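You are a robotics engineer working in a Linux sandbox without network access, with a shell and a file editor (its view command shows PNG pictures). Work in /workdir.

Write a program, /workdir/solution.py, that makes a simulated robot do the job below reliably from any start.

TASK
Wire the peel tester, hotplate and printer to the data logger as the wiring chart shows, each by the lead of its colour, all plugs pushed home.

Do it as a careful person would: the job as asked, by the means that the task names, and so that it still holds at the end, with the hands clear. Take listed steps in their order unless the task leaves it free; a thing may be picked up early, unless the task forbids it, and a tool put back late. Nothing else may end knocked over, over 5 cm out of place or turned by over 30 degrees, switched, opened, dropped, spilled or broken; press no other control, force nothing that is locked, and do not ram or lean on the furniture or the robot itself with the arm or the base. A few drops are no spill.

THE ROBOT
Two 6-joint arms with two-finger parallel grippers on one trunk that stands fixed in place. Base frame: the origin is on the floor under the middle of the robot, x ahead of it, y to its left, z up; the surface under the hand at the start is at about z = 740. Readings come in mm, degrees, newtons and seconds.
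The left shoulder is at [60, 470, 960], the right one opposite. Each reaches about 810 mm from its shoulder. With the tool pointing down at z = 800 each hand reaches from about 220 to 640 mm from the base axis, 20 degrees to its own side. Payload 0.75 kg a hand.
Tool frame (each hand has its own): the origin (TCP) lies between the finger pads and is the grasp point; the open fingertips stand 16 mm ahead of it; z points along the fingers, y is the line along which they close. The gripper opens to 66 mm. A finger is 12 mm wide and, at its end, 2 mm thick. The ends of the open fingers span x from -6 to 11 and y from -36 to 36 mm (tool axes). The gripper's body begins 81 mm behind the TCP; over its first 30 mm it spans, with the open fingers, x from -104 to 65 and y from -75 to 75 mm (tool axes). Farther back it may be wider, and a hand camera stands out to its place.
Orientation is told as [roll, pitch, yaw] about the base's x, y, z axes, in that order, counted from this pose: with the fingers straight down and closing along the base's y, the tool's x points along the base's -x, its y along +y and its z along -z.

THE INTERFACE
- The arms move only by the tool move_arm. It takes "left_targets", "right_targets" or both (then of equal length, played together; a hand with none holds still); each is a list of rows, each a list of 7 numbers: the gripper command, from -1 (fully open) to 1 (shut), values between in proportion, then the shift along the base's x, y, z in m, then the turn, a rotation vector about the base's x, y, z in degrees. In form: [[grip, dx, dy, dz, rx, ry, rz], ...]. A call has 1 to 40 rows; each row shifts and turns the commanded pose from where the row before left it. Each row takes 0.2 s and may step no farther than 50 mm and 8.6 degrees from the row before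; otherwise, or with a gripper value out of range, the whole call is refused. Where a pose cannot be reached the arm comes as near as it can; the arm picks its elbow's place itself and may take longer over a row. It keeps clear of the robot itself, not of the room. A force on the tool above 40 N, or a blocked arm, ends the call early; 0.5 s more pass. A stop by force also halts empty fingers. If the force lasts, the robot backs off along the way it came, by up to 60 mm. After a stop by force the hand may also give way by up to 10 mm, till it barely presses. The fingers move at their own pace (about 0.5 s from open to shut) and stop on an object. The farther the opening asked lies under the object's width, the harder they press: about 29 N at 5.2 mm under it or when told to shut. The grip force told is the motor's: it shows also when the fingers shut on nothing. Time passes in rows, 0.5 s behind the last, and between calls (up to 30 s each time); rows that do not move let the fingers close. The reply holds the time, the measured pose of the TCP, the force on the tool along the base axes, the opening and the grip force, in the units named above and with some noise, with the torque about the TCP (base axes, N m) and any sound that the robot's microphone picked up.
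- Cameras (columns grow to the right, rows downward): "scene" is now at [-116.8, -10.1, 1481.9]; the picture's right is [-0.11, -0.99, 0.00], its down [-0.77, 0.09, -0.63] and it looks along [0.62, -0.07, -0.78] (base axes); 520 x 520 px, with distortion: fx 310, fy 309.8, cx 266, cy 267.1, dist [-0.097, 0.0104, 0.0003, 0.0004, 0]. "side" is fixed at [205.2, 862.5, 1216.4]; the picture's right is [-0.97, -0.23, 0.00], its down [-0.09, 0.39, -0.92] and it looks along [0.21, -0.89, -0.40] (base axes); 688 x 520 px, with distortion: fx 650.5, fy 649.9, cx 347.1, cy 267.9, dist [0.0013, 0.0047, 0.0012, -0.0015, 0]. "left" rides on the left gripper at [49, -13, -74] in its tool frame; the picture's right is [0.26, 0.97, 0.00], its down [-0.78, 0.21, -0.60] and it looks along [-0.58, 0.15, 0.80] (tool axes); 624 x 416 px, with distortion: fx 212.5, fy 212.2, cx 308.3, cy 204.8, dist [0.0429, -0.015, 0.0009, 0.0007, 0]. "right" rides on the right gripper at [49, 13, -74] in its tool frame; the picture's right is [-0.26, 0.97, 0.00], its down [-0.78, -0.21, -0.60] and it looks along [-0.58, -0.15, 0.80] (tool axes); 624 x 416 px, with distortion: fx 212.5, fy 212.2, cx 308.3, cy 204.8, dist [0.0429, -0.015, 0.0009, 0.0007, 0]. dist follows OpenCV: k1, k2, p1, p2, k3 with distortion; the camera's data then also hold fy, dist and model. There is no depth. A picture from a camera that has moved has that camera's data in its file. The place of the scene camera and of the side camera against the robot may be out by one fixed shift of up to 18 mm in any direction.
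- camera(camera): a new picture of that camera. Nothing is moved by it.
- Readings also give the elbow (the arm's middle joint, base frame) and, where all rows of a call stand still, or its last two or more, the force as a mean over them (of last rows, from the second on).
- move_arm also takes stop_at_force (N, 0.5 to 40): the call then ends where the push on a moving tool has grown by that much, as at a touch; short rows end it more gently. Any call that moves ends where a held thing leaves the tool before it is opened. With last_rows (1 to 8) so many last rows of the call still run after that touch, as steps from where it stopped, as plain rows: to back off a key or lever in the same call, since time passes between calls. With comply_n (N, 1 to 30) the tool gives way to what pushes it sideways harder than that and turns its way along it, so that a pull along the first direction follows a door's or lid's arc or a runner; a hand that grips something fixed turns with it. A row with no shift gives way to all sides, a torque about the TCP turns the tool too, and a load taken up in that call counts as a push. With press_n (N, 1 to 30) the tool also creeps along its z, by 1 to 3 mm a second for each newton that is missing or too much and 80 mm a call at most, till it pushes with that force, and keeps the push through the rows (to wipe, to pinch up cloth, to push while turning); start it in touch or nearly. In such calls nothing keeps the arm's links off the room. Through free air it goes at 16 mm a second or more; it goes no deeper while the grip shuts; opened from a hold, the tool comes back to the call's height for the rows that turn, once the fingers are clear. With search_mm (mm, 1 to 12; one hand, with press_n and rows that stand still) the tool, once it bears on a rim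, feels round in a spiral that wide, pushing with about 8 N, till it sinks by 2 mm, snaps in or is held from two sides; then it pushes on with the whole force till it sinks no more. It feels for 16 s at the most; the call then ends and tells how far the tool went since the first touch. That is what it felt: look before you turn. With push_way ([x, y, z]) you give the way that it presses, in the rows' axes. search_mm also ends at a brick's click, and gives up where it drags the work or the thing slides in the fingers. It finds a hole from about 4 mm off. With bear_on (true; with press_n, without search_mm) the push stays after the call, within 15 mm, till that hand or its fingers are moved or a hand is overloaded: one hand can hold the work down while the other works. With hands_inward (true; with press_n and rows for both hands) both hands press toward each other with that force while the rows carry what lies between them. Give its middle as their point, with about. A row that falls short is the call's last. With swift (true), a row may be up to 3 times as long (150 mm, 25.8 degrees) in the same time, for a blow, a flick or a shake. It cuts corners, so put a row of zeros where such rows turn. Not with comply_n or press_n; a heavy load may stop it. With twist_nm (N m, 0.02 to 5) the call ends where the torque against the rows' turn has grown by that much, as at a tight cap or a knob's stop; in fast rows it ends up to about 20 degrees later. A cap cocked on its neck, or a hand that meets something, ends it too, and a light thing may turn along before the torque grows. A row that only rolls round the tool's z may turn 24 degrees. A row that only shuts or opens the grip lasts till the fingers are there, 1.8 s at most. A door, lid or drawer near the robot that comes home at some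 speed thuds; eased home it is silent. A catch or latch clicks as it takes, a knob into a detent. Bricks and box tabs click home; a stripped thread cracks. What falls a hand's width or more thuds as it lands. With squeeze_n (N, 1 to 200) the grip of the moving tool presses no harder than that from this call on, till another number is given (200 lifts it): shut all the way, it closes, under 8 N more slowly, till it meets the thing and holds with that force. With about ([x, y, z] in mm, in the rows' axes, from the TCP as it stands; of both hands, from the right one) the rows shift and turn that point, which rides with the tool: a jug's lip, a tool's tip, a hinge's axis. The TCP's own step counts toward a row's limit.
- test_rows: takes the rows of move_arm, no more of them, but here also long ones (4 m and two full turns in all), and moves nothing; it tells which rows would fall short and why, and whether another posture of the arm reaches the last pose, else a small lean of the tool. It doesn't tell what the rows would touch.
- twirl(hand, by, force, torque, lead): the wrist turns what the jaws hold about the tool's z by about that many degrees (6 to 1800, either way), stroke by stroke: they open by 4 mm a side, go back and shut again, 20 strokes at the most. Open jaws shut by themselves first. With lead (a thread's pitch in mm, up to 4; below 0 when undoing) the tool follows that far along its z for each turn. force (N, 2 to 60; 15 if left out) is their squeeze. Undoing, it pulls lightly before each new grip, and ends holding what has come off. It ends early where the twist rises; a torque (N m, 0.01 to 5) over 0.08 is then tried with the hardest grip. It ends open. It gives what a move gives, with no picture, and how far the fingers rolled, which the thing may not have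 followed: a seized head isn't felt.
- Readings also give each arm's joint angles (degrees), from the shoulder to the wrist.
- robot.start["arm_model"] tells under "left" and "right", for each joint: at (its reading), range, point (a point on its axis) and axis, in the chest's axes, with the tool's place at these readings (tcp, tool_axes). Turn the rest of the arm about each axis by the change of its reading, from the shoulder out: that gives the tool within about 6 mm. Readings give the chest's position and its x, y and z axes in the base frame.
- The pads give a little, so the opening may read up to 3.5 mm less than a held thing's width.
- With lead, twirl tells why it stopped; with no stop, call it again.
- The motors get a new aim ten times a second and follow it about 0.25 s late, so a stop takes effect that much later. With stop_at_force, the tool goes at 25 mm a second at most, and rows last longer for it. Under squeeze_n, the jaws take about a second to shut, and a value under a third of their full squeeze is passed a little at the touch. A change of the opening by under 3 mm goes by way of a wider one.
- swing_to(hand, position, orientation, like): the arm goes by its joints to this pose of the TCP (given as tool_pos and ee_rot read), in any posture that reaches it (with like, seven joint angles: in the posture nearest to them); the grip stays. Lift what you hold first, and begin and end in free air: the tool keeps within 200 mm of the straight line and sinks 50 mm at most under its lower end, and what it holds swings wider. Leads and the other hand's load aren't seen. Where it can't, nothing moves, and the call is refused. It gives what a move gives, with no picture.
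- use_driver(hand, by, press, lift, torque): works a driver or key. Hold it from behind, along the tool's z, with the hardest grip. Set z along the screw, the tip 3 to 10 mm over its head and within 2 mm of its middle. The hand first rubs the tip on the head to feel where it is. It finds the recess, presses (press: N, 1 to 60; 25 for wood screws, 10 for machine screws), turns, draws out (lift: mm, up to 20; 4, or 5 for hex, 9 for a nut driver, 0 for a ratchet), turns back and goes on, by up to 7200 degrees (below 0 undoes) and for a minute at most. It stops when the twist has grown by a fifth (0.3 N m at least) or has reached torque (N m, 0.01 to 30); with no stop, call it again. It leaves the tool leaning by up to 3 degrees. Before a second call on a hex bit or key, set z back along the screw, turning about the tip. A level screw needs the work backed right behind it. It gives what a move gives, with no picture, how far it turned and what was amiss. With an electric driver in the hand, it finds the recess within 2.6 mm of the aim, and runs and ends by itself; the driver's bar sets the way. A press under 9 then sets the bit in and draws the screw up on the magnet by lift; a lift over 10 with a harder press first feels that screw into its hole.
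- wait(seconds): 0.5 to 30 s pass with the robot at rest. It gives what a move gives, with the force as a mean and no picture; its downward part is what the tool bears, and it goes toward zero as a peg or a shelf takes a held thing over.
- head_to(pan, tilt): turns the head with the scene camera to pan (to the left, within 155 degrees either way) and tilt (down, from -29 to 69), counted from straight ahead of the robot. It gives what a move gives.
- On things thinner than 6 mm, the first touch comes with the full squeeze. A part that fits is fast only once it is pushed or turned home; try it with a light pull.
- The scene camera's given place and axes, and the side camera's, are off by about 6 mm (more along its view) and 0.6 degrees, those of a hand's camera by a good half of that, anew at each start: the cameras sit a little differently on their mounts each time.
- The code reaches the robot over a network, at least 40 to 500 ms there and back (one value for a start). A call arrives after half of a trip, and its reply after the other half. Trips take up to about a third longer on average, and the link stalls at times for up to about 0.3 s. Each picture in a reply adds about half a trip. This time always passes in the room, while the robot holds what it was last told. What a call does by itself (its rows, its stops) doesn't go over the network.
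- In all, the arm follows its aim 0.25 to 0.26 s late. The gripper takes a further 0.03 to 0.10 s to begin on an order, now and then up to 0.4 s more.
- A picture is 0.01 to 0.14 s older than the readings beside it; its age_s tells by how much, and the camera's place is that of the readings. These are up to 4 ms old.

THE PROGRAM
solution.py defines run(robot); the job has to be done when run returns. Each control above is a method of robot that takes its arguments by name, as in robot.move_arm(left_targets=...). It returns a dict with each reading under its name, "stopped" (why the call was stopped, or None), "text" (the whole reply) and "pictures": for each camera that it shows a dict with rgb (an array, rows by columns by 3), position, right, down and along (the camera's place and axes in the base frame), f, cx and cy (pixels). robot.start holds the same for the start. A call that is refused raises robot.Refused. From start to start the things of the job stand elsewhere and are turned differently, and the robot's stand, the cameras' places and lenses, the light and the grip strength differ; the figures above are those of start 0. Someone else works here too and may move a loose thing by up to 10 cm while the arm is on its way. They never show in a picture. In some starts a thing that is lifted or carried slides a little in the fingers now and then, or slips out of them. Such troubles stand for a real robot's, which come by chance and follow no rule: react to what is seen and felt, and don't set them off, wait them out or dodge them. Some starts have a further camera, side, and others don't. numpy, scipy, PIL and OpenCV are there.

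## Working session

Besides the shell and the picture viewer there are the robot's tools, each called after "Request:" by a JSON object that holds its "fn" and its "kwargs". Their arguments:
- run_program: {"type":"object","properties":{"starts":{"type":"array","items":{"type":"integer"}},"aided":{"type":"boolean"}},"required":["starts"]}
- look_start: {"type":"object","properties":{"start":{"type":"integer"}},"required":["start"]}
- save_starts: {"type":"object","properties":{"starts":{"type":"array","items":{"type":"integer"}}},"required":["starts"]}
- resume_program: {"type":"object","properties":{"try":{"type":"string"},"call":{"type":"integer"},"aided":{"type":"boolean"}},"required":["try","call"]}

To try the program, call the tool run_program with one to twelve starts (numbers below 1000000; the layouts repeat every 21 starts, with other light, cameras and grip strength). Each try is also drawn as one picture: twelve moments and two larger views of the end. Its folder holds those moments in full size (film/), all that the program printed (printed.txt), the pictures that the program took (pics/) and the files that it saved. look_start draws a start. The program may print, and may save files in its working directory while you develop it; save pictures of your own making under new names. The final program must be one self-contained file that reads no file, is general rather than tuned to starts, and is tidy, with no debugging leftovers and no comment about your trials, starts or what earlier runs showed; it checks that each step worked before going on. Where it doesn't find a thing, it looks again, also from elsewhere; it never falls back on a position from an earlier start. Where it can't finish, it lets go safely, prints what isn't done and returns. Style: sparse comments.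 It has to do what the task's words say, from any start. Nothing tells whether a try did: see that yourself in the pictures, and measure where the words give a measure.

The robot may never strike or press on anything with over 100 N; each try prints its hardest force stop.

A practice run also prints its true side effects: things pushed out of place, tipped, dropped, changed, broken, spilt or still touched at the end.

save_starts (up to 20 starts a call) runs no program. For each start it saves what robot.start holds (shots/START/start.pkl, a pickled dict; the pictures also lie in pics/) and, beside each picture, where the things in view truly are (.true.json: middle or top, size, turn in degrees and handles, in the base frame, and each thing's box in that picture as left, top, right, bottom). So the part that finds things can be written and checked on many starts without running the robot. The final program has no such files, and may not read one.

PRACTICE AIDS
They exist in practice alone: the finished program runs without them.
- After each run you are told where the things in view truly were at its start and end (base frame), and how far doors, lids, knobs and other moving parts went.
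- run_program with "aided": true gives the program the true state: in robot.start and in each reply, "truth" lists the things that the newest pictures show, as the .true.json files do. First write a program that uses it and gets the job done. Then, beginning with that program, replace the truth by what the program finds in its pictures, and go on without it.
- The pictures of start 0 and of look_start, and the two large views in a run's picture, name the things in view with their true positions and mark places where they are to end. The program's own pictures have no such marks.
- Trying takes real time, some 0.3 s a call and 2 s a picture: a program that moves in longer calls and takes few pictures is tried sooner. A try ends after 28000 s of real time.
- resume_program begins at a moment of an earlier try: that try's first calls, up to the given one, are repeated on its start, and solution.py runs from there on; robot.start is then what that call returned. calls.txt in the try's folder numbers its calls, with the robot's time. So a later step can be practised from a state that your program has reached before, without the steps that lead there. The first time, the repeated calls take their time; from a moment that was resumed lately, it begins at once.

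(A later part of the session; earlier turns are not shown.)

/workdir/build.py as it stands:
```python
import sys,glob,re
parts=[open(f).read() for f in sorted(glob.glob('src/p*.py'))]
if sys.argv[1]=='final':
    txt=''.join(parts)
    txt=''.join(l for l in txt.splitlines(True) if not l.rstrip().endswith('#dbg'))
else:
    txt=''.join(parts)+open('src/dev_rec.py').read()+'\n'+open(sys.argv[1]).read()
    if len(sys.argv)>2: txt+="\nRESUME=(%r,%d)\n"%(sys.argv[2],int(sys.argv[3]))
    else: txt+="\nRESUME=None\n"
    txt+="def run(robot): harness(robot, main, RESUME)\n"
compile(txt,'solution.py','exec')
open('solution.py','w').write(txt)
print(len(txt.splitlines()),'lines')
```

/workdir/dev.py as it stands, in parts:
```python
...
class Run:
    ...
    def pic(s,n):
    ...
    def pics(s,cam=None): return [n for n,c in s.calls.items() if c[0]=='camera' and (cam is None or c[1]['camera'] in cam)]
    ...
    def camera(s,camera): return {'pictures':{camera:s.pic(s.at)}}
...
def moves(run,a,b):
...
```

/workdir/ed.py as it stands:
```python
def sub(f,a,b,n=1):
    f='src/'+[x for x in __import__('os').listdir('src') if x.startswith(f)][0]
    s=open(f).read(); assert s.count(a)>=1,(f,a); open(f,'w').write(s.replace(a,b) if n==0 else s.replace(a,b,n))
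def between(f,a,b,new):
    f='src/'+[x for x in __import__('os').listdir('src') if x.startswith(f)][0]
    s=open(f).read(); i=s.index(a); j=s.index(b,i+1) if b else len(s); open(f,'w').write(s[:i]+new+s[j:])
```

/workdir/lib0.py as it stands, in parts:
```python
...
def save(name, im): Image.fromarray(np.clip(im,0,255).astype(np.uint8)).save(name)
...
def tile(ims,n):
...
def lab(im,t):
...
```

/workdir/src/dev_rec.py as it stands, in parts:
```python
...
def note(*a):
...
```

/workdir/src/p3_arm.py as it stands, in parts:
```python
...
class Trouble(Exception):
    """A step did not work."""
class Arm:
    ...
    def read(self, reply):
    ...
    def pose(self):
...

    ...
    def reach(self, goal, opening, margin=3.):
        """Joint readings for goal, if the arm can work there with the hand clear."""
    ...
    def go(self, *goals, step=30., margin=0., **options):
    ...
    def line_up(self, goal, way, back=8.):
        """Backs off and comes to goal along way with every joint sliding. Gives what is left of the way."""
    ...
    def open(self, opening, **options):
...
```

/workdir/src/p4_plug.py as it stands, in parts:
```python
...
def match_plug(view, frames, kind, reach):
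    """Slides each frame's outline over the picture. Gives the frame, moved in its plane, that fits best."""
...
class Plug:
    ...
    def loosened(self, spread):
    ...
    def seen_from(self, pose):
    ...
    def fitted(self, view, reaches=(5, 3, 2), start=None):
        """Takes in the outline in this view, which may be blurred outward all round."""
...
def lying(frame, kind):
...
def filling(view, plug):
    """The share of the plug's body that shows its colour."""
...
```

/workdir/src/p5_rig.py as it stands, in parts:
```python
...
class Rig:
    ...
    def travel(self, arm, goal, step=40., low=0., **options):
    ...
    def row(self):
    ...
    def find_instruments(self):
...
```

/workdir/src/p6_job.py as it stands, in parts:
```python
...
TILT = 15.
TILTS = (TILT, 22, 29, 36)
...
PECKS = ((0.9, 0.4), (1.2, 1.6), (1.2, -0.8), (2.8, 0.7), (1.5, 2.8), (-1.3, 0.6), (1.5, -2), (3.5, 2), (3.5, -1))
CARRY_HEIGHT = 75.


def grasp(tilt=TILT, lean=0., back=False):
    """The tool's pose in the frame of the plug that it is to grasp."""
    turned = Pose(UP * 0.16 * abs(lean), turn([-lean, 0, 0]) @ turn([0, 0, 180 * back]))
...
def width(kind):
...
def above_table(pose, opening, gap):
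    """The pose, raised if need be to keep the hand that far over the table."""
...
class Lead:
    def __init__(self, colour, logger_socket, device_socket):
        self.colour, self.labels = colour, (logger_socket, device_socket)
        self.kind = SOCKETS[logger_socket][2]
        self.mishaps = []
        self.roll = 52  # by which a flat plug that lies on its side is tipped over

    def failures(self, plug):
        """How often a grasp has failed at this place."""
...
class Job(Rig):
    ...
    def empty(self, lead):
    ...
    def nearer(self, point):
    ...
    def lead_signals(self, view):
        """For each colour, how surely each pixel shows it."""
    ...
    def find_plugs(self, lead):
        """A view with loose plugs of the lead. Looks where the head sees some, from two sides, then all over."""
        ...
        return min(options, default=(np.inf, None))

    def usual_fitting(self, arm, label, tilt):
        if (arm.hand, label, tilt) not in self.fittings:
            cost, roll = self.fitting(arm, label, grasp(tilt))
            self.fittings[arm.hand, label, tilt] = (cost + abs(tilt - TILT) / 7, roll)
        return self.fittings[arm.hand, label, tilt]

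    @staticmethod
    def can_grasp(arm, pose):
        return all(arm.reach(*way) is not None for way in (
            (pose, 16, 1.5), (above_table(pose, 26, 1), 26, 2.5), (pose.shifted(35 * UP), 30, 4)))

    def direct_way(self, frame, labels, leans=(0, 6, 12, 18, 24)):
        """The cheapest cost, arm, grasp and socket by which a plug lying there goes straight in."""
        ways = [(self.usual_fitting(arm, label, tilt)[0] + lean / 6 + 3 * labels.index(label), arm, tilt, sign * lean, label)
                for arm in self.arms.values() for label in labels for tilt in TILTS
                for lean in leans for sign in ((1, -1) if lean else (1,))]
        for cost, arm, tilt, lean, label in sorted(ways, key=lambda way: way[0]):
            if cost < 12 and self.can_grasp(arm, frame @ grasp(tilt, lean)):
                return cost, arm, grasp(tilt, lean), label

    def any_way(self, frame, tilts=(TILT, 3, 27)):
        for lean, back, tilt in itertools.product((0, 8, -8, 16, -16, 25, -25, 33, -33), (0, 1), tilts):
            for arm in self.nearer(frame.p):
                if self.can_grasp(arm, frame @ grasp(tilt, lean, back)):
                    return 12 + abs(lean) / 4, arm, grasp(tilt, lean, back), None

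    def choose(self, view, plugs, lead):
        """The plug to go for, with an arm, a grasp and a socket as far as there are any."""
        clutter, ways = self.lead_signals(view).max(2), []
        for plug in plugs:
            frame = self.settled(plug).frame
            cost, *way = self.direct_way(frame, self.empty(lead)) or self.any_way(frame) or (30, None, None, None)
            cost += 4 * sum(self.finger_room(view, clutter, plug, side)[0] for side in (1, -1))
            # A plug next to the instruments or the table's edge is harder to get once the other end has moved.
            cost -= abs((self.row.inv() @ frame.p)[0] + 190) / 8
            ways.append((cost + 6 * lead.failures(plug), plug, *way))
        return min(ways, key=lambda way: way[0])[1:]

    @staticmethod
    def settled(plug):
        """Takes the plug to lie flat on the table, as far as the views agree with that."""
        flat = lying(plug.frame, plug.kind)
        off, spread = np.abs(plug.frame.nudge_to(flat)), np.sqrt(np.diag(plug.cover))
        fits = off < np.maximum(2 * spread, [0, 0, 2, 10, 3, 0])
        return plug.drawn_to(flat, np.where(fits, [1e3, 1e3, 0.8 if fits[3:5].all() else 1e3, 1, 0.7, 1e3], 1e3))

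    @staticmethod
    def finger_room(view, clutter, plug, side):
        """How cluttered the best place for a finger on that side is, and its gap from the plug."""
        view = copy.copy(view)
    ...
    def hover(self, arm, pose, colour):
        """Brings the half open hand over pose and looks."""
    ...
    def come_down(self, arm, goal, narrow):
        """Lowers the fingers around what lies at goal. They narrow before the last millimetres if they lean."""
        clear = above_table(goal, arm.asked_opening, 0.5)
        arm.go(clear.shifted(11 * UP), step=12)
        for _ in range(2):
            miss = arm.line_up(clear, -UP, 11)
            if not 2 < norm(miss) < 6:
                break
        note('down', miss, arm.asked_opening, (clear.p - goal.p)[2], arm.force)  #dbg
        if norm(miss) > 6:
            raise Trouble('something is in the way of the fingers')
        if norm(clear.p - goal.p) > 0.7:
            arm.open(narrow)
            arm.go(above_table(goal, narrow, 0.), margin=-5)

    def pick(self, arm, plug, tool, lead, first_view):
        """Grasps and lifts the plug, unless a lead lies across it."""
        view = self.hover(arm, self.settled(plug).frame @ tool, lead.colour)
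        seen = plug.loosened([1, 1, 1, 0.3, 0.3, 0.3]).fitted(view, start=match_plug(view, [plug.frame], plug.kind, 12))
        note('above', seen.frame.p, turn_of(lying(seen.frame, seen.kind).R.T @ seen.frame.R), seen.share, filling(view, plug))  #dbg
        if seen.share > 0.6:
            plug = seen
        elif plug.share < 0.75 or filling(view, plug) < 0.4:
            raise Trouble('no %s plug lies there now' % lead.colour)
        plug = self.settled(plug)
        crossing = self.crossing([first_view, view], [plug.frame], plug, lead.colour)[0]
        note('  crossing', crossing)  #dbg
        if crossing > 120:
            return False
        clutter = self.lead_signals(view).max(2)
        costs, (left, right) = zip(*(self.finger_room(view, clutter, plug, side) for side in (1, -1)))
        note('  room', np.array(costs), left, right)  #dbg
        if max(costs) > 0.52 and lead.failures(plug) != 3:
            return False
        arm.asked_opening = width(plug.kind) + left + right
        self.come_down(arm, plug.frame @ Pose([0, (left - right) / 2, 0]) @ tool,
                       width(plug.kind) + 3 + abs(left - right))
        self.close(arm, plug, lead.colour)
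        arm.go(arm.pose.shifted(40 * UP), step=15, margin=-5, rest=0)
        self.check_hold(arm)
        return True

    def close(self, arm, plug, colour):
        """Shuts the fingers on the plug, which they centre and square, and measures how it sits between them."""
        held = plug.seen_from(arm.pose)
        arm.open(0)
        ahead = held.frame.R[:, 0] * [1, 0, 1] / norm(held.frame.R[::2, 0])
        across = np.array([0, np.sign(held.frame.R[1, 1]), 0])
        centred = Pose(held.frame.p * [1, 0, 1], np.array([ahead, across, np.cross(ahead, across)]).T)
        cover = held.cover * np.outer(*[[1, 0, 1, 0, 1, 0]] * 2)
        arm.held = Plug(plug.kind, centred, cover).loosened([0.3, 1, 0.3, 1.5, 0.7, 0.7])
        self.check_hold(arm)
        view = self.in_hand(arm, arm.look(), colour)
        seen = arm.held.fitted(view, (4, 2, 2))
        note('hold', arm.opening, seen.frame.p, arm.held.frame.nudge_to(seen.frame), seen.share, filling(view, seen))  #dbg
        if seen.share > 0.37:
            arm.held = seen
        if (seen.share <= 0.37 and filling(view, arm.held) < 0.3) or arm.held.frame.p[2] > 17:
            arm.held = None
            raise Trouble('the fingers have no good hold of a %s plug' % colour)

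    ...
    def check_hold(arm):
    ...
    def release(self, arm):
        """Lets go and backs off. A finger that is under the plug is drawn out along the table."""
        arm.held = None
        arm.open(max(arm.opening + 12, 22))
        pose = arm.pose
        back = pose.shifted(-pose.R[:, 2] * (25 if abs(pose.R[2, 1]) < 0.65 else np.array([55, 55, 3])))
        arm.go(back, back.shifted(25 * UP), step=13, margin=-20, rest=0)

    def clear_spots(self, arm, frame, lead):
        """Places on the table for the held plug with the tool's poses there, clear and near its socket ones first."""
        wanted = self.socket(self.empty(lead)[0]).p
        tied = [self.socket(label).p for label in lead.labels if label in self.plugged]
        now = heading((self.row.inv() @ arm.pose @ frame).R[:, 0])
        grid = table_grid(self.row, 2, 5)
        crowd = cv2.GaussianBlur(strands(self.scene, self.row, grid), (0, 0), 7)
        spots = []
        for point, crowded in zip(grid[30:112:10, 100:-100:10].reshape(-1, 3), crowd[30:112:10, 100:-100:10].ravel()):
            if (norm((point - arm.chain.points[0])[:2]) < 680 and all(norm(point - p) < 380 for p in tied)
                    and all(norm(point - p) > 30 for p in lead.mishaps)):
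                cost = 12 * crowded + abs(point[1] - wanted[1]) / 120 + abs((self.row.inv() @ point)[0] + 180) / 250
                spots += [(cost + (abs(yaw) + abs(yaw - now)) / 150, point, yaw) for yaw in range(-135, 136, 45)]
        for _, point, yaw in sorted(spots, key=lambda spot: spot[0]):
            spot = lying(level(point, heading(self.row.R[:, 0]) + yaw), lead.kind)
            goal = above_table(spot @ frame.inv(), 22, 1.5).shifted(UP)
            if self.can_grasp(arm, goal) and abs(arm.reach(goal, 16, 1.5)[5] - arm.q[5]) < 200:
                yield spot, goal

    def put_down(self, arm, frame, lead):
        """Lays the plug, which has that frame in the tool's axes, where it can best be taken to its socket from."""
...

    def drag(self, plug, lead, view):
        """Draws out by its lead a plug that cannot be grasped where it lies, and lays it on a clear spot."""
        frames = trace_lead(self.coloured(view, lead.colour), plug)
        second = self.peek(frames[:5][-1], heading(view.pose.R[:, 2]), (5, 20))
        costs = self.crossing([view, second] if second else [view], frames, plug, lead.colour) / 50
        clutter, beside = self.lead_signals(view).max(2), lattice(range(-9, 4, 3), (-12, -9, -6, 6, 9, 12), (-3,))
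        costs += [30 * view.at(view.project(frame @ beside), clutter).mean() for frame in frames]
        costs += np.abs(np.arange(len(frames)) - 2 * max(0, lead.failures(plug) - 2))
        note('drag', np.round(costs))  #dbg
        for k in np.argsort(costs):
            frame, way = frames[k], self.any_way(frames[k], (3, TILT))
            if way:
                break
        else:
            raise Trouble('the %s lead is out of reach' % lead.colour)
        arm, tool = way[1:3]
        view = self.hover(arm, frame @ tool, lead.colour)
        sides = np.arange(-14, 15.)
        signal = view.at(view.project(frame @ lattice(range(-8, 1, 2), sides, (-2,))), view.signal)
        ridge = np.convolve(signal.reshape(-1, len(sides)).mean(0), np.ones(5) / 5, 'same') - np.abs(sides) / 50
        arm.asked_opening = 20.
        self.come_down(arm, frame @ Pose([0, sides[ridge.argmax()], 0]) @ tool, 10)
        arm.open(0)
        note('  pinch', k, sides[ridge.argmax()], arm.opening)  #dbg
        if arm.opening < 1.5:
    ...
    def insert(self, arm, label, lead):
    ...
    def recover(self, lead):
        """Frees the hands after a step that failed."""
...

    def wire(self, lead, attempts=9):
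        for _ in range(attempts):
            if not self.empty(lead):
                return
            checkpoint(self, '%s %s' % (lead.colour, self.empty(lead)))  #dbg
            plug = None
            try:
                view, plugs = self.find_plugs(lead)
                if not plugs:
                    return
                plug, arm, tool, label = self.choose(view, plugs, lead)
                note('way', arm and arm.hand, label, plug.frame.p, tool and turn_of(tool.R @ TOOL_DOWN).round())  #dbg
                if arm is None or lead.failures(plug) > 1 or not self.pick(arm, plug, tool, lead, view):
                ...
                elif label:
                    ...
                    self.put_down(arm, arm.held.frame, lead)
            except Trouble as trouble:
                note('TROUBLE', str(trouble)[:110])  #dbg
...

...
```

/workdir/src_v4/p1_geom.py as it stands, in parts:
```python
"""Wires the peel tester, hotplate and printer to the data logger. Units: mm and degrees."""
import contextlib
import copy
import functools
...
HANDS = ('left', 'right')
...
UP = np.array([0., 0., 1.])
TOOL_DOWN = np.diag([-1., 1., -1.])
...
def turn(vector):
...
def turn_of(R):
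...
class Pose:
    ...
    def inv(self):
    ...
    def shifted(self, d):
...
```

Request:
{"fn": "run_program", "kwargs": {"starts": [1,2,3,4]}}

```text
start 1: the program ran to its end; ended at 401 s after 213 calls; force stops 0; side effects: none; picture: runs/022_start1/film.png
truly, at the start (base frame, mm): red lead middle [470.0, 255.0, 744.0]; red plug middle [444.0, 401.0, 746.0], turned 3.0 degrees; red plug middle [484.0, 404.0, 746.0], turned 3.0 degrees; blue lead middle [286.0, -138.0, 742.0]; blue plug middle [273.0, -289.0, 746.0], turned -177.0 degrees; blue plug middle [313.0, -287.0, 746.0], turned -177.0 degrees; black lead middle [398.0, 169.0, 743.0]; black plug middle [457.0, 306.0, 746.0], turned -29.0 degrees; black plug middle [492.0, 285.0, 746.0], turned -28.0 degrees; yellow lead middle [369.0, 207.0, 744.0]; yellow plug middle [339.0, 355.0, 746.0], turned 4.0 degrees; yellow plug middle [378.0, 359.0, 746.0], turned 4.0 degrees; orange lead middle [484.0, -212.0, 742.0]; orange plug middle [460.0, -354.0, 746.0], turned 167.0 degrees; orange plug middle [499.0, -363.0, 746.0], turned 167.0 degrees; green lead middle [350.0, -131.0, 742.0]
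truly, at the end (base frame, mm): red lead middle [470.0, 255.0, 744.0]; red plug middle [444.0, 401.0, 746.0], turned 3.0 degrees; red plug middle [484.0, 404.0, 746.0], turned 3.0 degrees; blue lead middle [267.0, -140.0, 742.0]; blue plug middle [273.0, -289.0, 746.0], turned -168.0 degrees; blue plug middle [313.0, -286.0, 746.0], turned -173.0 degrees; black lead middle [398.0, 169.0, 743.0]; black plug middle [457.0, 306.0, 746.0], turned -29.0 degrees; black plug middle [492.0, 285.0, 746.0], turned -28.0 degrees; yellow lead middle [369.0, 207.0, 744.0]; yellow plug middle [339.0, 355.0, 746.0], turned 4.0 degrees; yellow plug middle [378.0, 359.0, 746.0], turned 4.0 degrees; orange lead middle [484.0, -211.0, 742.0]; orange plug middle [472.0, -354.0, 746.0], turned 176.0 degrees; orange plug middle [499.0, -363.0, 746.0], turned 167.0 degrees; green lead middle [332.0, -193.0, 750.0]
[(15.3, -1), (15.0, -1), (14.8, 1), (15.1, 1), (15.0, -1), (15.1, -1), (15.2, 1)]

start 2: the program ran to its end; ended at 339 s after 143 calls; force stops 0; side effects: none; picture: runs/022_start2/film.png
truly, at the start (base frame, mm): red lead middle [411.0, 200.0, 744.0]; red plug middle [446.0, 347.0, 746.0], turned -14.0 degrees; red plug middle [483.0, 333.0, 746.0], turned -24.0 degrees; blue lead middle [370.0, -330.0, 742.0]; blue plug middle [357.0, -463.0, 746.0], turned 154.0 degrees; blue plug middle [393.0, -480.0, 746.0], turned 154.0 degrees; black lead middle [497.0, 70.0, 742.0]; black plug middle [452.0, 206.0, 746.0], turned 24.0 degrees; black plug middle [488.0, 223.0, 746.0], turned 24.0 degrees; yellow lead middle [340.0, 137.0, 744.0]; yellow plug middle [316.0, 286.0, 746.0], turned 3.0 degrees; yellow plug middle [353.0, 287.0, 746.0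], turned -5.0 degrees; orange lead middle [459.0, -136.0, 742.0]; orange plug middle [423.0, -272.0, 747.0], turned 157.0 degrees; orange plug middle [460.0, -288.0, 746.0], turned 157.0 degrees; green lead middle [392.0, -247.0, 742.0]
truly, at the end (base frame, mm): red lead middle [411.0, 200.0, 744.0]; red plug middle [446.0, 347.0, 746.0], turned -14.0 degrees; red plug middle [483.0, 333.0, 746.0], turned -24.0 degrees; blue lead middle [360.0, -333.0, 742.0]; blue plug middle [357.0, -463.0, 746.0], turned 153.0 degrees; blue plug middle [393.0, -480.0, 746.0], turned 155.0 degrees; black lead middle [497.0, 70.0, 742.0]; black plug middle [452.0, 206.0, 746.0], turned 24.0 degrees; black plug middle [488.0, 223.0, 746.0], turned 24.0 degrees; yellow lead middle [340.0, 137.0, 744.0]; yellow plug middle [316.0, 286.0, 746.0], turned 3.0 degrees; yellow plug middle [353.0, 287.0, 746.0], turned -5.0 degrees; orange lead middle [459.0, -136.0, 742.0]; orange plug middle [429.0, -273.0, 746.0], turned 161.0 degrees; orange plug middle [460.0, -288.0, 746.0], turned 157.0 degrees; green lead middle [339.0, -217.0, 750.0]
[(14.8, -1), 'the right arm cannot go there', 'the fingers are 19.1 mm apart, not on a ', 'the right arm cannot go there', 'the right arm cannot go there', 'the right arm cannot go there', 'the right arm cannot go there']

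start 3: the program ran to its end; ended at 408 s after 197 calls; force stops 0; side effects: none; picture: runs/022_start3/film.png
truly, at the start (base frame, mm): red lead middle [458.0, 63.0, 742.0]; red plug middle [416.0, 209.0, 746.0], turned 9.0 degrees; red plug middle [455.0, 215.0, 746.0], turned 9.0 degrees; blue lead middle [315.0, -63.0, 743.0]; blue plug middle [286.0, -212.0, 746.0], turned 170.0 degrees; blue plug middle [326.0, -214.0, 746.0], turned -180.0 degrees; black lead middle [470.0, 176.0, 743.0]; black plug middle [434.0, 324.0, 746.0], turned -6.0 degrees; black plug middle [474.0, 319.0, 746.0], turned -6.0 degrees; yellow lead middle [294.0, 168.0, 744.0]; yellow plug middle [258.0, 315.0, 746.0], turned 6.0 degrees; yellow plug middle [297.0, 319.0, 746.0], turned 3.0 degrees; orange lead middle [399.0, -67.0, 742.0]; orange plug middle [422.0, -214.0, 746.0], turned -169.0 degrees; orange plug middle [460.0, -205.0, 746.0], turned -159.0 degrees; green lead middle [278.0, -221.0, 743.0]
truly, at the end (base frame, mm): red lead middle [458.0, 63.0, 742.0]; red plug middle [416.0, 209.0, 746.0], turned 9.0 degrees; red plug middle [455.0, 215.0, 746.0], turned 9.0 degrees; blue lead middle [316.0, -60.0, 743.0]; blue plug middle [282.0, -211.0, 746.0], turned -179.0 degrees; blue plug middle [331.0, -210.0, 746.0], turned 175.0 degrees; black lead middle [470.0, 176.0, 743.0]; black plug middle [434.0, 324.0, 746.0], turned -6.0 degrees; black plug middle [474.0, 319.0, 746.0], turned -6.0 degrees; yellow lead middle [294.0, 168.0, 743.0]; yellow plug middle [258.0, 315.0, 746.0], turned 6.0 degrees; yellow plug middle [297.0, 319.0, 746.0], turned 3.0 degrees; orange lead middle [399.0, -65.0, 742.0]; orange plug middle [423.0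, -208.0, 746.0], turned -164.0 degrees; orange plug middle [460.0, -205.0, 746.0], turned -159.0 degrees; green lead middle [369.0, -190.0, 753.0]
[(14.7, -1), (14.7, -1), (14.8, 1), (14.7, 1), (14.9, -1), (14.5, -1), 'the right arm cannot go there']

start 4: the program ran to its end; ended at 389 s after 174 calls; force stops 0; side effects: none; picture: runs/022_start4/film.png
truly, at the start (base frame, mm): red lead middle [366.0, 129.0, 742.0]; red plug middle [368.0, 281.0, 746.0], turned -8.0 degrees; red plug middle [408.0, 275.0, 746.0], turned -8.0 degrees; blue lead middle [262.0, -73.0, 742.0]; blue plug middle [294.0, -222.0, 746.0], turned -160.0 degrees; blue plug middle [332.0, -208.0, 746.0], turned -160.0 degrees; black lead middle [458.0, 259.0, 742.0]; black plug middle [435.0, 407.0, 746.0], turned 1.0 degrees; black plug middle [475.0, 408.0, 746.0], turned 1.0 degrees; yellow lead middle [267.0, 294.0, 742.0]; yellow plug middle [311.0, 439.0, 746.0], turned -24.0 degrees; yellow plug middle [347.0, 422.0, 746.0], turned -24.0 degrees; orange lead middle [415.0, -126.0, 743.0]; orange plug middle [463.0, -269.0, 746.0], turned -157.0 degrees; orange plug middle [492.0, -250.0, 746.0], turned -159.0 degrees; green lead middle [393.0, -125.0, 744.0]
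truly, at the end (base frame, mm): red lead middle [366.0, 129.0, 742.0]; red plug middle [368.0, 281.0, 746.0], turned -8.0 degrees; red plug middle [408.0, 275.0, 746.0], turned -8.0 degrees; blue lead middle [263.0, -74.0, 742.0]; blue plug middle [294.0, -222.0, 746.0], turned -160.0 degrees; blue plug middle [333.0, -209.0, 746.0], turned -158.0 degrees; black lead middle [458.0, 259.0, 742.0]; black plug middle [435.0, 407.0, 746.0], turned 1.0 degrees; black plug middle [475.0, 408.0, 746.0], turned 1.0 degrees; yellow lead middle [267.0, 294.0, 742.0]; yellow plug middle [311.0, 439.0, 746.0], turned -24.0 degrees; yellow plug middle [347.0, 422.0, 746.0], turned -24.0 degrees; orange lead middle [415.0, -126.0, 743.0]; orange plug middle [463.0, -269.0, 746.0], turned -156.0 degrees; orange plug middle [499.0, -248.0, 747.0], turned -159.0 degrees; green lead middle [418.0, -184.0, 750.0]
[(14.9, -1), (15.0, -1), 'the right arm has no way there', 'the right arm cannot go there', 'the right arm cannot go there', 'the right arm cannot go there', 'the fingers are 17.6 mm apart, not on a ', (15.0, 1), 'the right arm cannot go there']
```

```bash
cd /workdir && cat > /tmp/a.py <<'E'
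exec(open('/workdir/dev.py').read())
r=Run('022_start1'); P=r.pics()
import re
ns=[int(m) for m in re.findall(r'\[(\d+)\] put down',open(r.dir+'/log.txt').read())]
ims=[]
for n in ns[:4]:
    for k in [p for p in P if p>n][:3]:
        ims.append(lab(cv2.resize(r.pic(k)['rgb'][:260,130:520],(450,300)),k))
save('v/a.png',tile(ims,3)); print(ns)
moves('022_start1',ns[0]+1,ns[0]+8)
moves('022_start2',88,100)
E
python3 /tmp/a.py | sed 's/  */ /g'; ./lg 022_start2 | sed -n 15,40p | cut -c1-170
```

```text
[85, 105, 125, 144, 164, 183, 205]
86 r 32 g1.00 [14. 93. 22.] -> [ 364. -154. 828.] [69. -3. 32.] F [-4. -1. 1.] q [ 21. 43. 100. 69. 79. -56.] 15.3 
87 r 6 g1.00 [ -1. 4. -46.] -> [ 363. -151. 783.] [68. -4. 33.] F [-3. -1. 3.] q [ 22. 49. 98. 70. 76. -61.] 15.3 
88 camera {'camera': 'right'}
89 r 2 g0.17 [0. 0. 0.] -> [ 363. -151. 783.] [68. -4. 33.] F [ 0. 0. -0.] q [ 22. 49. 98. 70. 76. -61.] 27.0 
90 camera {'camera': 'right'}
91 r 2 g0.18 [0. 0. 0.] -> [ 363. -151. 783.] [68. -4. 33.] F [ 0. -1. -1.] q [ 22. 49. 98. 70. 76. -61.] 27.0 
92 r 6 g0.18 [ 26. -47. 35.] -> [ 389. -196. 808.] [68. -4. 32.] F [ 4. 1. -4.] q [ 15. 46. 96. 64. 81. -59.] 27.0 
93 camera {'camera': 'right'}
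88 r 2 g0.19 [0. 0. 0.] -> [ 336. -414. 786.] [68. -5. 76.] F [-3. 0. 1.] q [ 1. 52. 91. 16. 104. -85.] 27.0 
89 camera {'camera': 'right'}
90 r 2 g0.18 [0. 0. 0.] -> [ 336. -414. 785.] [68. -5. 76.] F [-3. 0. 2.] q [ 1. 52. 91. 16. 104. -85.] 27.0 
91 r 6 g0.18 [ 49. -13. 35.] -> [ 383. -426. 810.] [69. -5. 76.] F [ 5. -0. -4.] q [ -1. 55. 77. 16. 115. -83.] 27.0 
92 camera {'camera': 'right'}
93 r 26 g0.18 [-57. -63. 145.] -> [ 324. -489. 964.] [-0. 0. -1.] F [-4. 0. -0.] q [ -4. -14. 124. -0. 71. -3.] 27.0 
94 camera {'camera': 'scene'}
95 r 19 g-1.00 [ 38. 85. -152.] -> [ 367. -403. 815.] [ 1. -33. 73.] F [0. 0. 1.] q [ -8. 13. 136. 55. 41. -126.] 65.9 
96 camera {'camera': 'right'}
97 r 30 g0.09 [-26. 38. -20.] -> [ 342. -367. 794.] [ -7. -15. -14.] F [0. 0. 3.] q [ 30. 12. 137. -32. 30. 72.] 29.6 
98 camera {'camera': 'right'}
99 r 2 g-0.26 [0. 0. 0.] -> [ 340. -368. 793.] [ -8. -14. -14.] F [-2. -1. 1.] q [ 30. 12. 137. -32. 30. 72.] 41.8 
100 r 4 g-0.26 [ 3. 10. 60.] -> [ 340. -360. 846.] [ -7. -15. -14.] F [-0. 0. -3.] q [ 32. 2. 135. -24. 40. 65.] 41.8 
[78] above [ 420.24 -374.19 747.26] [-0.32 -0.73 -0. ] 1 1.00
[78] crossing 0
[78] room [0. 0.] 7 7
[81] down [-0.56 -0.3 -0.54] 29.00 0.00 [-2.2 -0.6 1.1]
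[83] hold 14.80 [-0.67 0.18 12.39] [-0.31 0.18 0.44 -0.85 -0.63 0.31] 0.99 1.00
[84] put down [ 322.57 -410.02 782.57] 90.24
[96] plugs [ 350. -376. 747.] [([ 343.2, -368.3, 746.8], [ 3., -3., -17.], 0.99))]
[98] above [ 344.32 -372.95 749.62] [16.78 -0.51 0.07] 0.85 0.96
[98] crossing 0
[98] room [0.33 0. ] 3.50 7
[104] plugs [ 350. -376. 747.] [([ 344.1, -372.2, 750.1], [ -5., 3., -12.], 0.95))]
[106] above [ 343.66 -373.12 751.18] [-7.1 0.64 0.04] 0.42 1.00
[106] crossing 8
[106] room [0.21 0. ] 3.50 7
[108] down [ 0.08 0.31 -0.36] 25.50 0.00 [0.1 0.7 1.5]
[115] plugs [ 348. -376. 747.] [([ 343. , -369.6, 746.7], [ 3., -3., -17.], 0.99))]
[117] above [ 343.87 -374.36 749.61] [16.6 -0.22 0.03] 0.86 0.94
[117] crossing 0
[117] room [0.2 0. ] 5 7
[123] plugs [ 348. -376. 747.] [([ 343.1, -369.4, 746.4], [ 3., -3., -17.], 0.99))]
[125] above [ 343.89 -374.37 749.51] [16.03 -0.2 0.03] 0.86 0.92
[125] crossing 0
[125] room [0.19 0. ] 5 7
[131] plugs [ 348. -376. 747.] [([ 343. , -369.1, 746.6], [ 3., -3., -17.], 0.99))]
[133] above [ 343.63 -374.23 749.57] [16.39 -0.24 0.03] 0.90 0.90
[133] crossing 0
```

View /workdir/v/a.png

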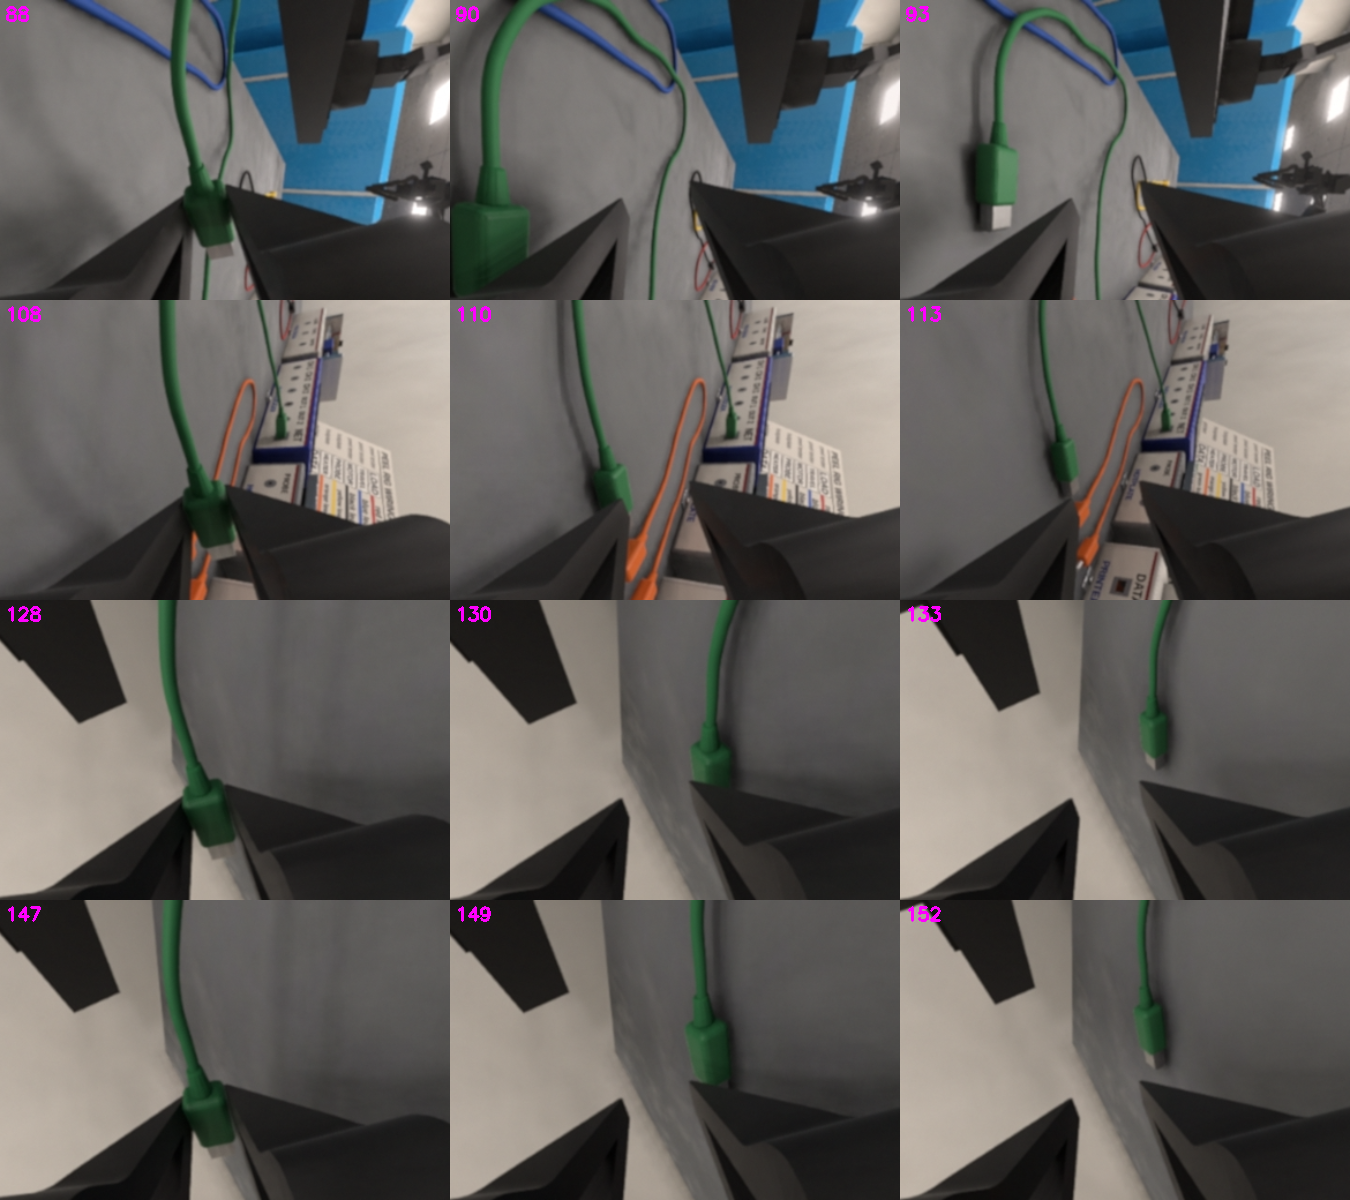

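```bash
cd /workdir && ./lg 022_start4 | grep -A40 "put down" | sed -n 7,34p | cut -c1-150; cat > /tmp/a.py <<'E'
exec(open('/workdir/dev.py').read())
ims=[]
for run,ns in(('022_start2',[96,98,104,106]),('022_start4',[p for p in Run('022_start4').pics(HANDS) if p>120][:4])):
    r=Run(run)
    for k in ns: ims.append(lab(cv2.resize(r.pic(k)['rgb'][20:240,150:480],(450,300),interpolation=cv2.INTER_CUBIC),k))
save('v/a.png',tile(ims,4))
E
python3 /tmp/a.py
```

```text
[101] hold 15.00 [ 0.89 -0.06 13.91] [-0.35 -0.06 -0.1 -0.45 -0.54 -0.46] 0.92 1.00
[102] put down [ 321.88 -111.58 781.72] 89.69
[103] put down [422.2 -52.13 747. ] -45.31
[113] plugs [402. -44. 747.] [([398.1, -44. , 748.5], [ 1., -2., -67.], 0.9))]
[115] above [400.53 -42.06 746.84] [ 1.6 -1.07 0.02] 0.99 0.99
[115] crossing 0
[115] room [0. 0.] 7 7
[122] plugs [402. -44. 747.] [([398.6, -43.2, 747.8], [ 2., -5., -68.], 0.95))]
[124] above [400.24 -41.74 746.71] [ 2.8 -1.39 0.03] 0.99 1.00
[124] crossing 0
[124] room [0. 0.] 7 7
[131] plugs [402. -44. 747.] [([398.5, -43.7, 748.2], [ 3., -5., -68.], 0.9))]
[133] above [400.53 -41.97 746.81] [ 1.72 -1.33 0.02] 0.99 0.99
[133] crossing 0
[133] room [0. 0.] 7 7
[140] plugs [402. -44. 747.] [([398.5, -43.4, 747.8], [ 1., -5., -69.], 0.95))]
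[142] above [400.5 -41.98 746.81] [ 1.15 -1.42 0.01] 0.98 1.00
[142] crossing 0
[142] room [0. 0.] 7 7
[145] down [-0.94 -1.18 -0.87] 29.00 3.47 [-2.6 -4.7 2.9]
[154] plugs [402. -42. 747.] [([397. , -41.6, 748.7], [ 1., -8., -77.], 1)]
[156] above [399.79 -39.52 746.78] [ 3.35 0.55 -0.02] 0.99 0.92
[156] crossing 0
[156] room [0. 0.14] 7 7
[159] down [-0.73 -1.69 -2.3 ] 29.00 1.96 [-0.8 -1.1 3.3]
[163] hold 15.00 [-1.41 -0.1 15.51] [-0.32 -0.1 -0.37 0.04 -0.43 -0.34] 0.83 1.00
[164] put down [ 341.66 -151.69 782.69] -0.31
[174] wall 422.11 in calls 301.46
```

View /workdir/v/a.png

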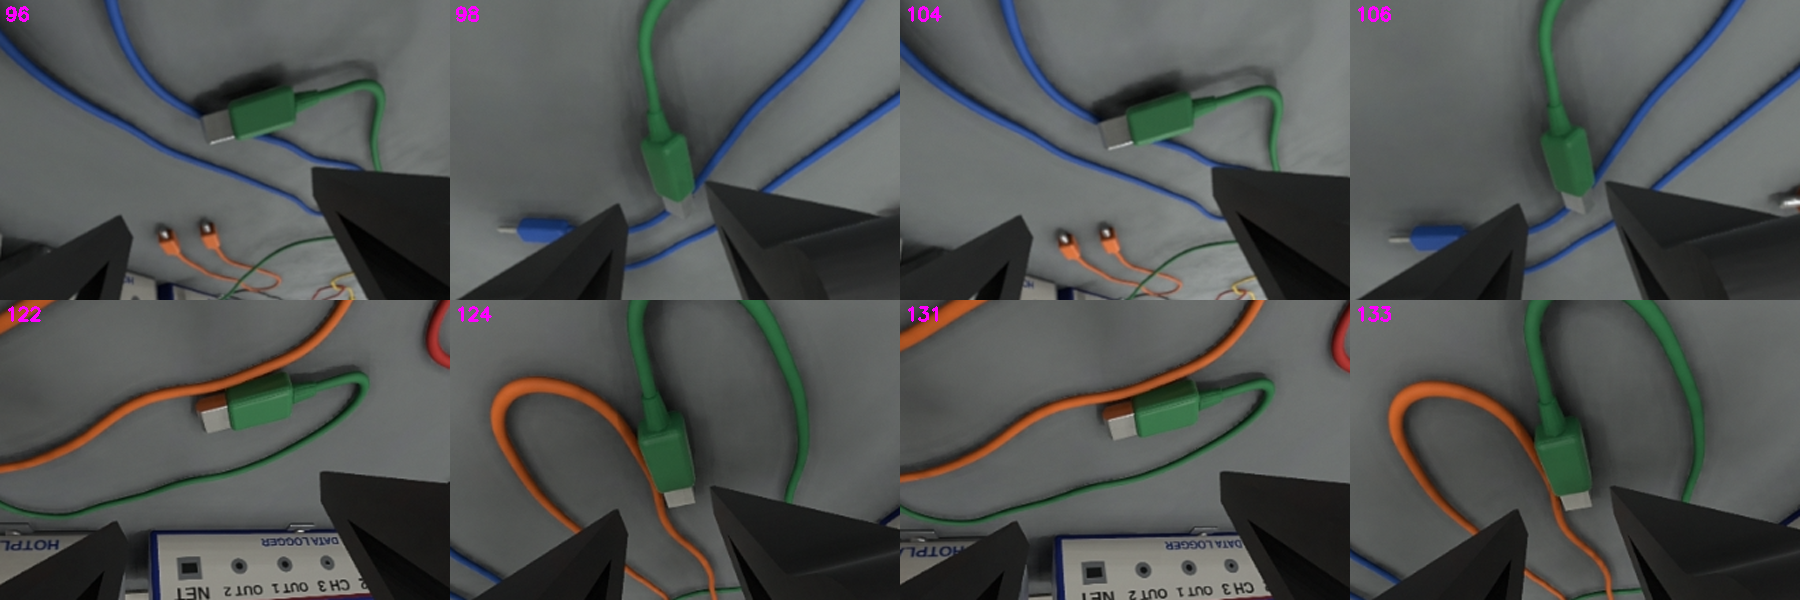

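```bash
cd /workdir && cat > edit7.py <<'E'
from ed import *
sub('p1','import contextlib\n','import collections\nimport contextlib\n')
sub('p6','''CARRY_HEIGHT = 75.
''','''CARRY_HEIGHT = 75.

# How to take a plug: by which arm, with which pose of the tool in the plug's frame, and to which socket if any.
Way = collections.namedtuple('Way', 'cost arm tool label')
''')
sub('p6',"        self.roll = 52  # by which a flat plug that lies on its side is tipped over\n","        self.turning = 1  # the side to which a flat plug on its edge is next turned\n")
between('p6','    @staticmethod\n    def can_grasp(','    @staticmethod\n    def settled(','''    @staticmethod
    def can_grasp(arm, pose, margin=2.5):
        return all(arm.reach(*way) is not None for way in (
            (pose, 16, min(margin, 1.5)), (above_table(pose, 26, 1), 26, margin), (pose.shifted(35 * UP), 30, margin + 1.5)))

    def direct_way(self, frame, labels, leans=(0, 6, 12, 18, 24)):
        """The cheapest way by which a plug lying there goes straight into one of the sockets."""
        ways = [(self.usual_fitting(arm, label, tilt)[0] + lean / 6 + 3 * labels.index(label), arm, tilt, sign * lean, label)
                for arm in self.arms.values() for label in labels for tilt in TILTS
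                for lean in leans for sign in ((1, -1) if lean else (1,))]
        for cost, arm, tilt, lean, label in sorted(ways, key=lambda way: way[0]):
            if cost < 12 and self.can_grasp(arm, frame @ grasp(tilt, lean)):
                return Way(cost, arm, grasp(tilt, lean), label)

    def any_way(self, frame, tilts=(TILT, 3, 27)):
        for lean, back, tilt in itertools.product((0, 8, -8, 16, -16, 25, -25, 33, -33), (0, 1), tilts):
            for arm in self.nearer(frame.p):
                if self.can_grasp(arm, frame @ grasp(tilt, lean, back)):
                    return Way(12 + abs(lean) / 4, arm, grasp(tilt, lean, back), None)

    def best_way(self, plug, lead):
        frame = self.settled(plug).frame
        return self.direct_way(frame, self.empty(lead)) or self.any_way(frame)

    def choose(self, view, plugs, lead):
        """The plug to go for, and the way to take it if there is one."""
        clutter, choices = self.lead_signals(view).max(2), []
        for plug in plugs:
            way = self.best_way(plug, lead)
            cost = (way.cost if way else 30) + 6 * lead.failures(plug)
            cost += 4 * sum(self.finger_room(view, clutter, plug, side)[0] for side in (1, -1))
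            # A plug next to the instruments or the table's edge is harder to get once the other end has moved.
            choices.append((cost - abs((self.row.inv() @ plug.frame.p)[0] + 190) / 8, plug, way))
        return min(choices, key=lambda choice: choice[0])[1:]

''')
between('p6','    def pick(','    def close(','''    def pick(self, plug, way, lead, first_view):
        """Grasps the plug after a look from above. Gives the way used, or None if the fingers cannot get at it."""
        while way:
            view = self.hover(way.arm, self.settled(plug).frame @ way.tool, lead.colour)
            seen = plug.loosened([1, 1, 1, 0.3, 0.3, 0.3]).fitted(view, start=match_plug(view, [plug.frame], plug.kind, 12))
            note('above', seen.frame.p, turn_of(lying(seen.frame, seen.kind).R.T @ seen.frame.R), seen.share, filling(view, plug))  #dbg
            if seen.share > 0.6:
                plug = seen
            elif plug.share < 0.75 or filling(view, plug) < 0.4:
                raise Trouble('no %s plug lies there now' % lead.colour)
            if self.can_grasp(way.arm, self.settled(plug).frame @ way.tool, 0.8):
                break
            way = self.best_way(plug, lead)
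            first_view = view
        plug = self.settled(plug)
        crossing = self.crossing([first_view, view], [plug.frame], plug, lead.colour)[0]
        clutter = self.lead_signals(view).max(2)
        costs, (left, right) = zip(*(self.finger_room(view, clutter, plug, side) for side in (1, -1)))
        note('  room', crossing, np.array(costs), left, right)  #dbg
        if way is None or crossing > 120 or (max(costs) > 0.52 and lead.failures(plug) != 3):
            return None
        way.arm.asked_opening = width(plug.kind) + left + right
        self.come_down(way.arm, plug.frame @ Pose([0, (left - right) / 2, 0]) @ way.tool,
                       width(plug.kind) + 3 + abs(left - right))
        self.close(way.arm, plug, lead.colour)
        return way

''')
sub('p6',"        while way:\n            view = self.hover(way.arm","        for _ in range(2):\n            view = self.hover(way.arm")
sub('p6','''            way = self.best_way(plug, lead)
            first_view = view
''','''            way = self.best_way(plug, lead)
            if way is None:
                return None
        else:
            self.hover(way.arm, self.settled(plug).frame @ way.tool, lead.colour)
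''')
sub('p6',"        if way is None or crossing > 120","        if crossing > 120")
sub('p6','''        held = plug.seen_from(arm.pose)
        arm.open(0)
''','''        arm.open(0)
        if arm.opening > width(plug.kind) + 1.5:
            note('  wide', arm.opening)  #dbg
            # A lead that lies beside the plug is caught too, unless the fingertips pass over it.
            arm.open(arm.opening + 5)
            arm.line_up(arm.pose.shifted(2.5 * UP), UP, 2.5)
            arm.open(0)
        held = plug.seen_from(arm.pose)
''')
sub('p6',"        arm.open(max(arm.opening + 12, 22))\n","        arm.open(arm.opening + 11)\n")
sub('p6',"above_table(spot @ frame.inv(), 22, 1.5).shifted(UP)","above_table(spot @ frame.inv(), arm.opening + 11, 0.8).shifted(UP)")
sub('p6','''    def drag(''','''    def turn_over(self, arm, lead):
        """Takes a flat plug that stands on its edge between the fingers by its strain relief, and lays it flat."""
        relief = lying(arm.pose @ arm.held.frame, lead.kind) @ Pose([-17.5, 0, 1.5])
        relief.p[2] = max(relief.p[2], (arm.pose @ arm.held.frame).p[2] - 1.5)
        self.release(arm)
        lead.turning = -lead.turning
        tools = [(Pose(R=turn([sign * lean, 0, 0])) @ grasp(tilt), Pose(R=turn([-sign * 52, 0, 0])) @ grasp(tilt))
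                 for sign in (lead.turning, -lead.turning) for lean in (28, 18, 8) for tilt in (5, 20)]
        for before, after in tools:
            if self.can_grasp(arm, above_table(relief @ before, 16, 0)):
                break
        else:
            raise Trouble('there is no room to turn the %s plug over' % lead.colour)
        arm.asked_opening = 19.
        self.travel(arm, (relief @ before).shifted(30 * UP), rest=0)
        self.come_down(arm, relief @ before, 11)
        arm.open(0)
        note('tip', lead.turning, arm.opening)  #dbg
        if not 3.5 < arm.opening < 9.5:
            raise Trouble('the fingers missed the strain relief')
        self.lift(arm)
        self.put_down(arm, after.inv() @ Pose([17.5, 0, 0]), lead)

    @staticmethod
    def lift(arm):
        arm.go(arm.pose.shifted(40 * UP), step=15, margin=-5, rest=0)

    def drag(''')
sub('p6',"        arm, tool = way[1:3]\n","        arm, tool = way.arm, way.tool\n")
between('p6',"                plug, arm, tool, label = self.choose(","            except Trouble as trouble:","                plug, way = self.choose(view, plugs, lead)\n                note('way', way and way.arm.hand, way and way.label, plug.frame.p, way and turn_of(way.tool.R @ TOOL_DOWN).round())  #dbg\n                self.advance(plug, way, lead, view)\n")
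sub('p6','''    def wire(self''','''    def advance(self, plug, way, lead, view):
        """Plugs the plug in, or brings it nearer to that."""
        way = way and lead.failures(plug) < 2 and self.pick(plug, way, lead, view)
        if not way:
            return self.drag(plug, lead, view)
        arm = way.arm
        if lead.kind == 'net' and arm.opening < 12.8:
            return self.turn_over(arm, lead)
        self.lift(arm)
        self.check_hold(arm)
        if way.label:
            self.insert(arm, way.label, lead)
        else:
            self.put_down(arm, arm.held.frame, lead)

    def wire(self''')
E
python3 edit7.py; cat > e11.py <<'E'
def main(robot, job=None):
    job = Job(robot); job.find_instruments()
    lead = Lead('green', 'NET', 'DATA')
    rel = Job.release
    def release(self, arm):
        leaned = abs(arm.pose.R[2, 1]) > 0.65
        if leaned:
            robot.camera(camera=arm.hand); arm.open(arm.opening + 11); robot.camera(camera=arm.hand); arm.opening -= 11
        rel(self, arm)
        if leaned: robot.camera(camera=arm.hand)
    Job.release = release
    job.wire(lead, 1)
    out = []
    for k in range(6):
        try:
            view, plugs = job.find_plugs(lead)
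            plug, way = job.choose(view, plugs, lead)
            way = way and job.pick(plug, way, lead, view)
            if not way:
                job.drag(plug, lead, view); out.append('drag'); continue
            if k == 2: lead.turning *= -1
            out.append((way.arm.opening, -lead.turning))
            job.turn_over(way.arm, lead)
        except Trouble as t:
            out.append(str(t)[:40]); job.recover(lead)
    job.wire(lead, 4)
    print(out, job.plugged)
E
python3 build.py e11.py
```

```text
1803 lines
```

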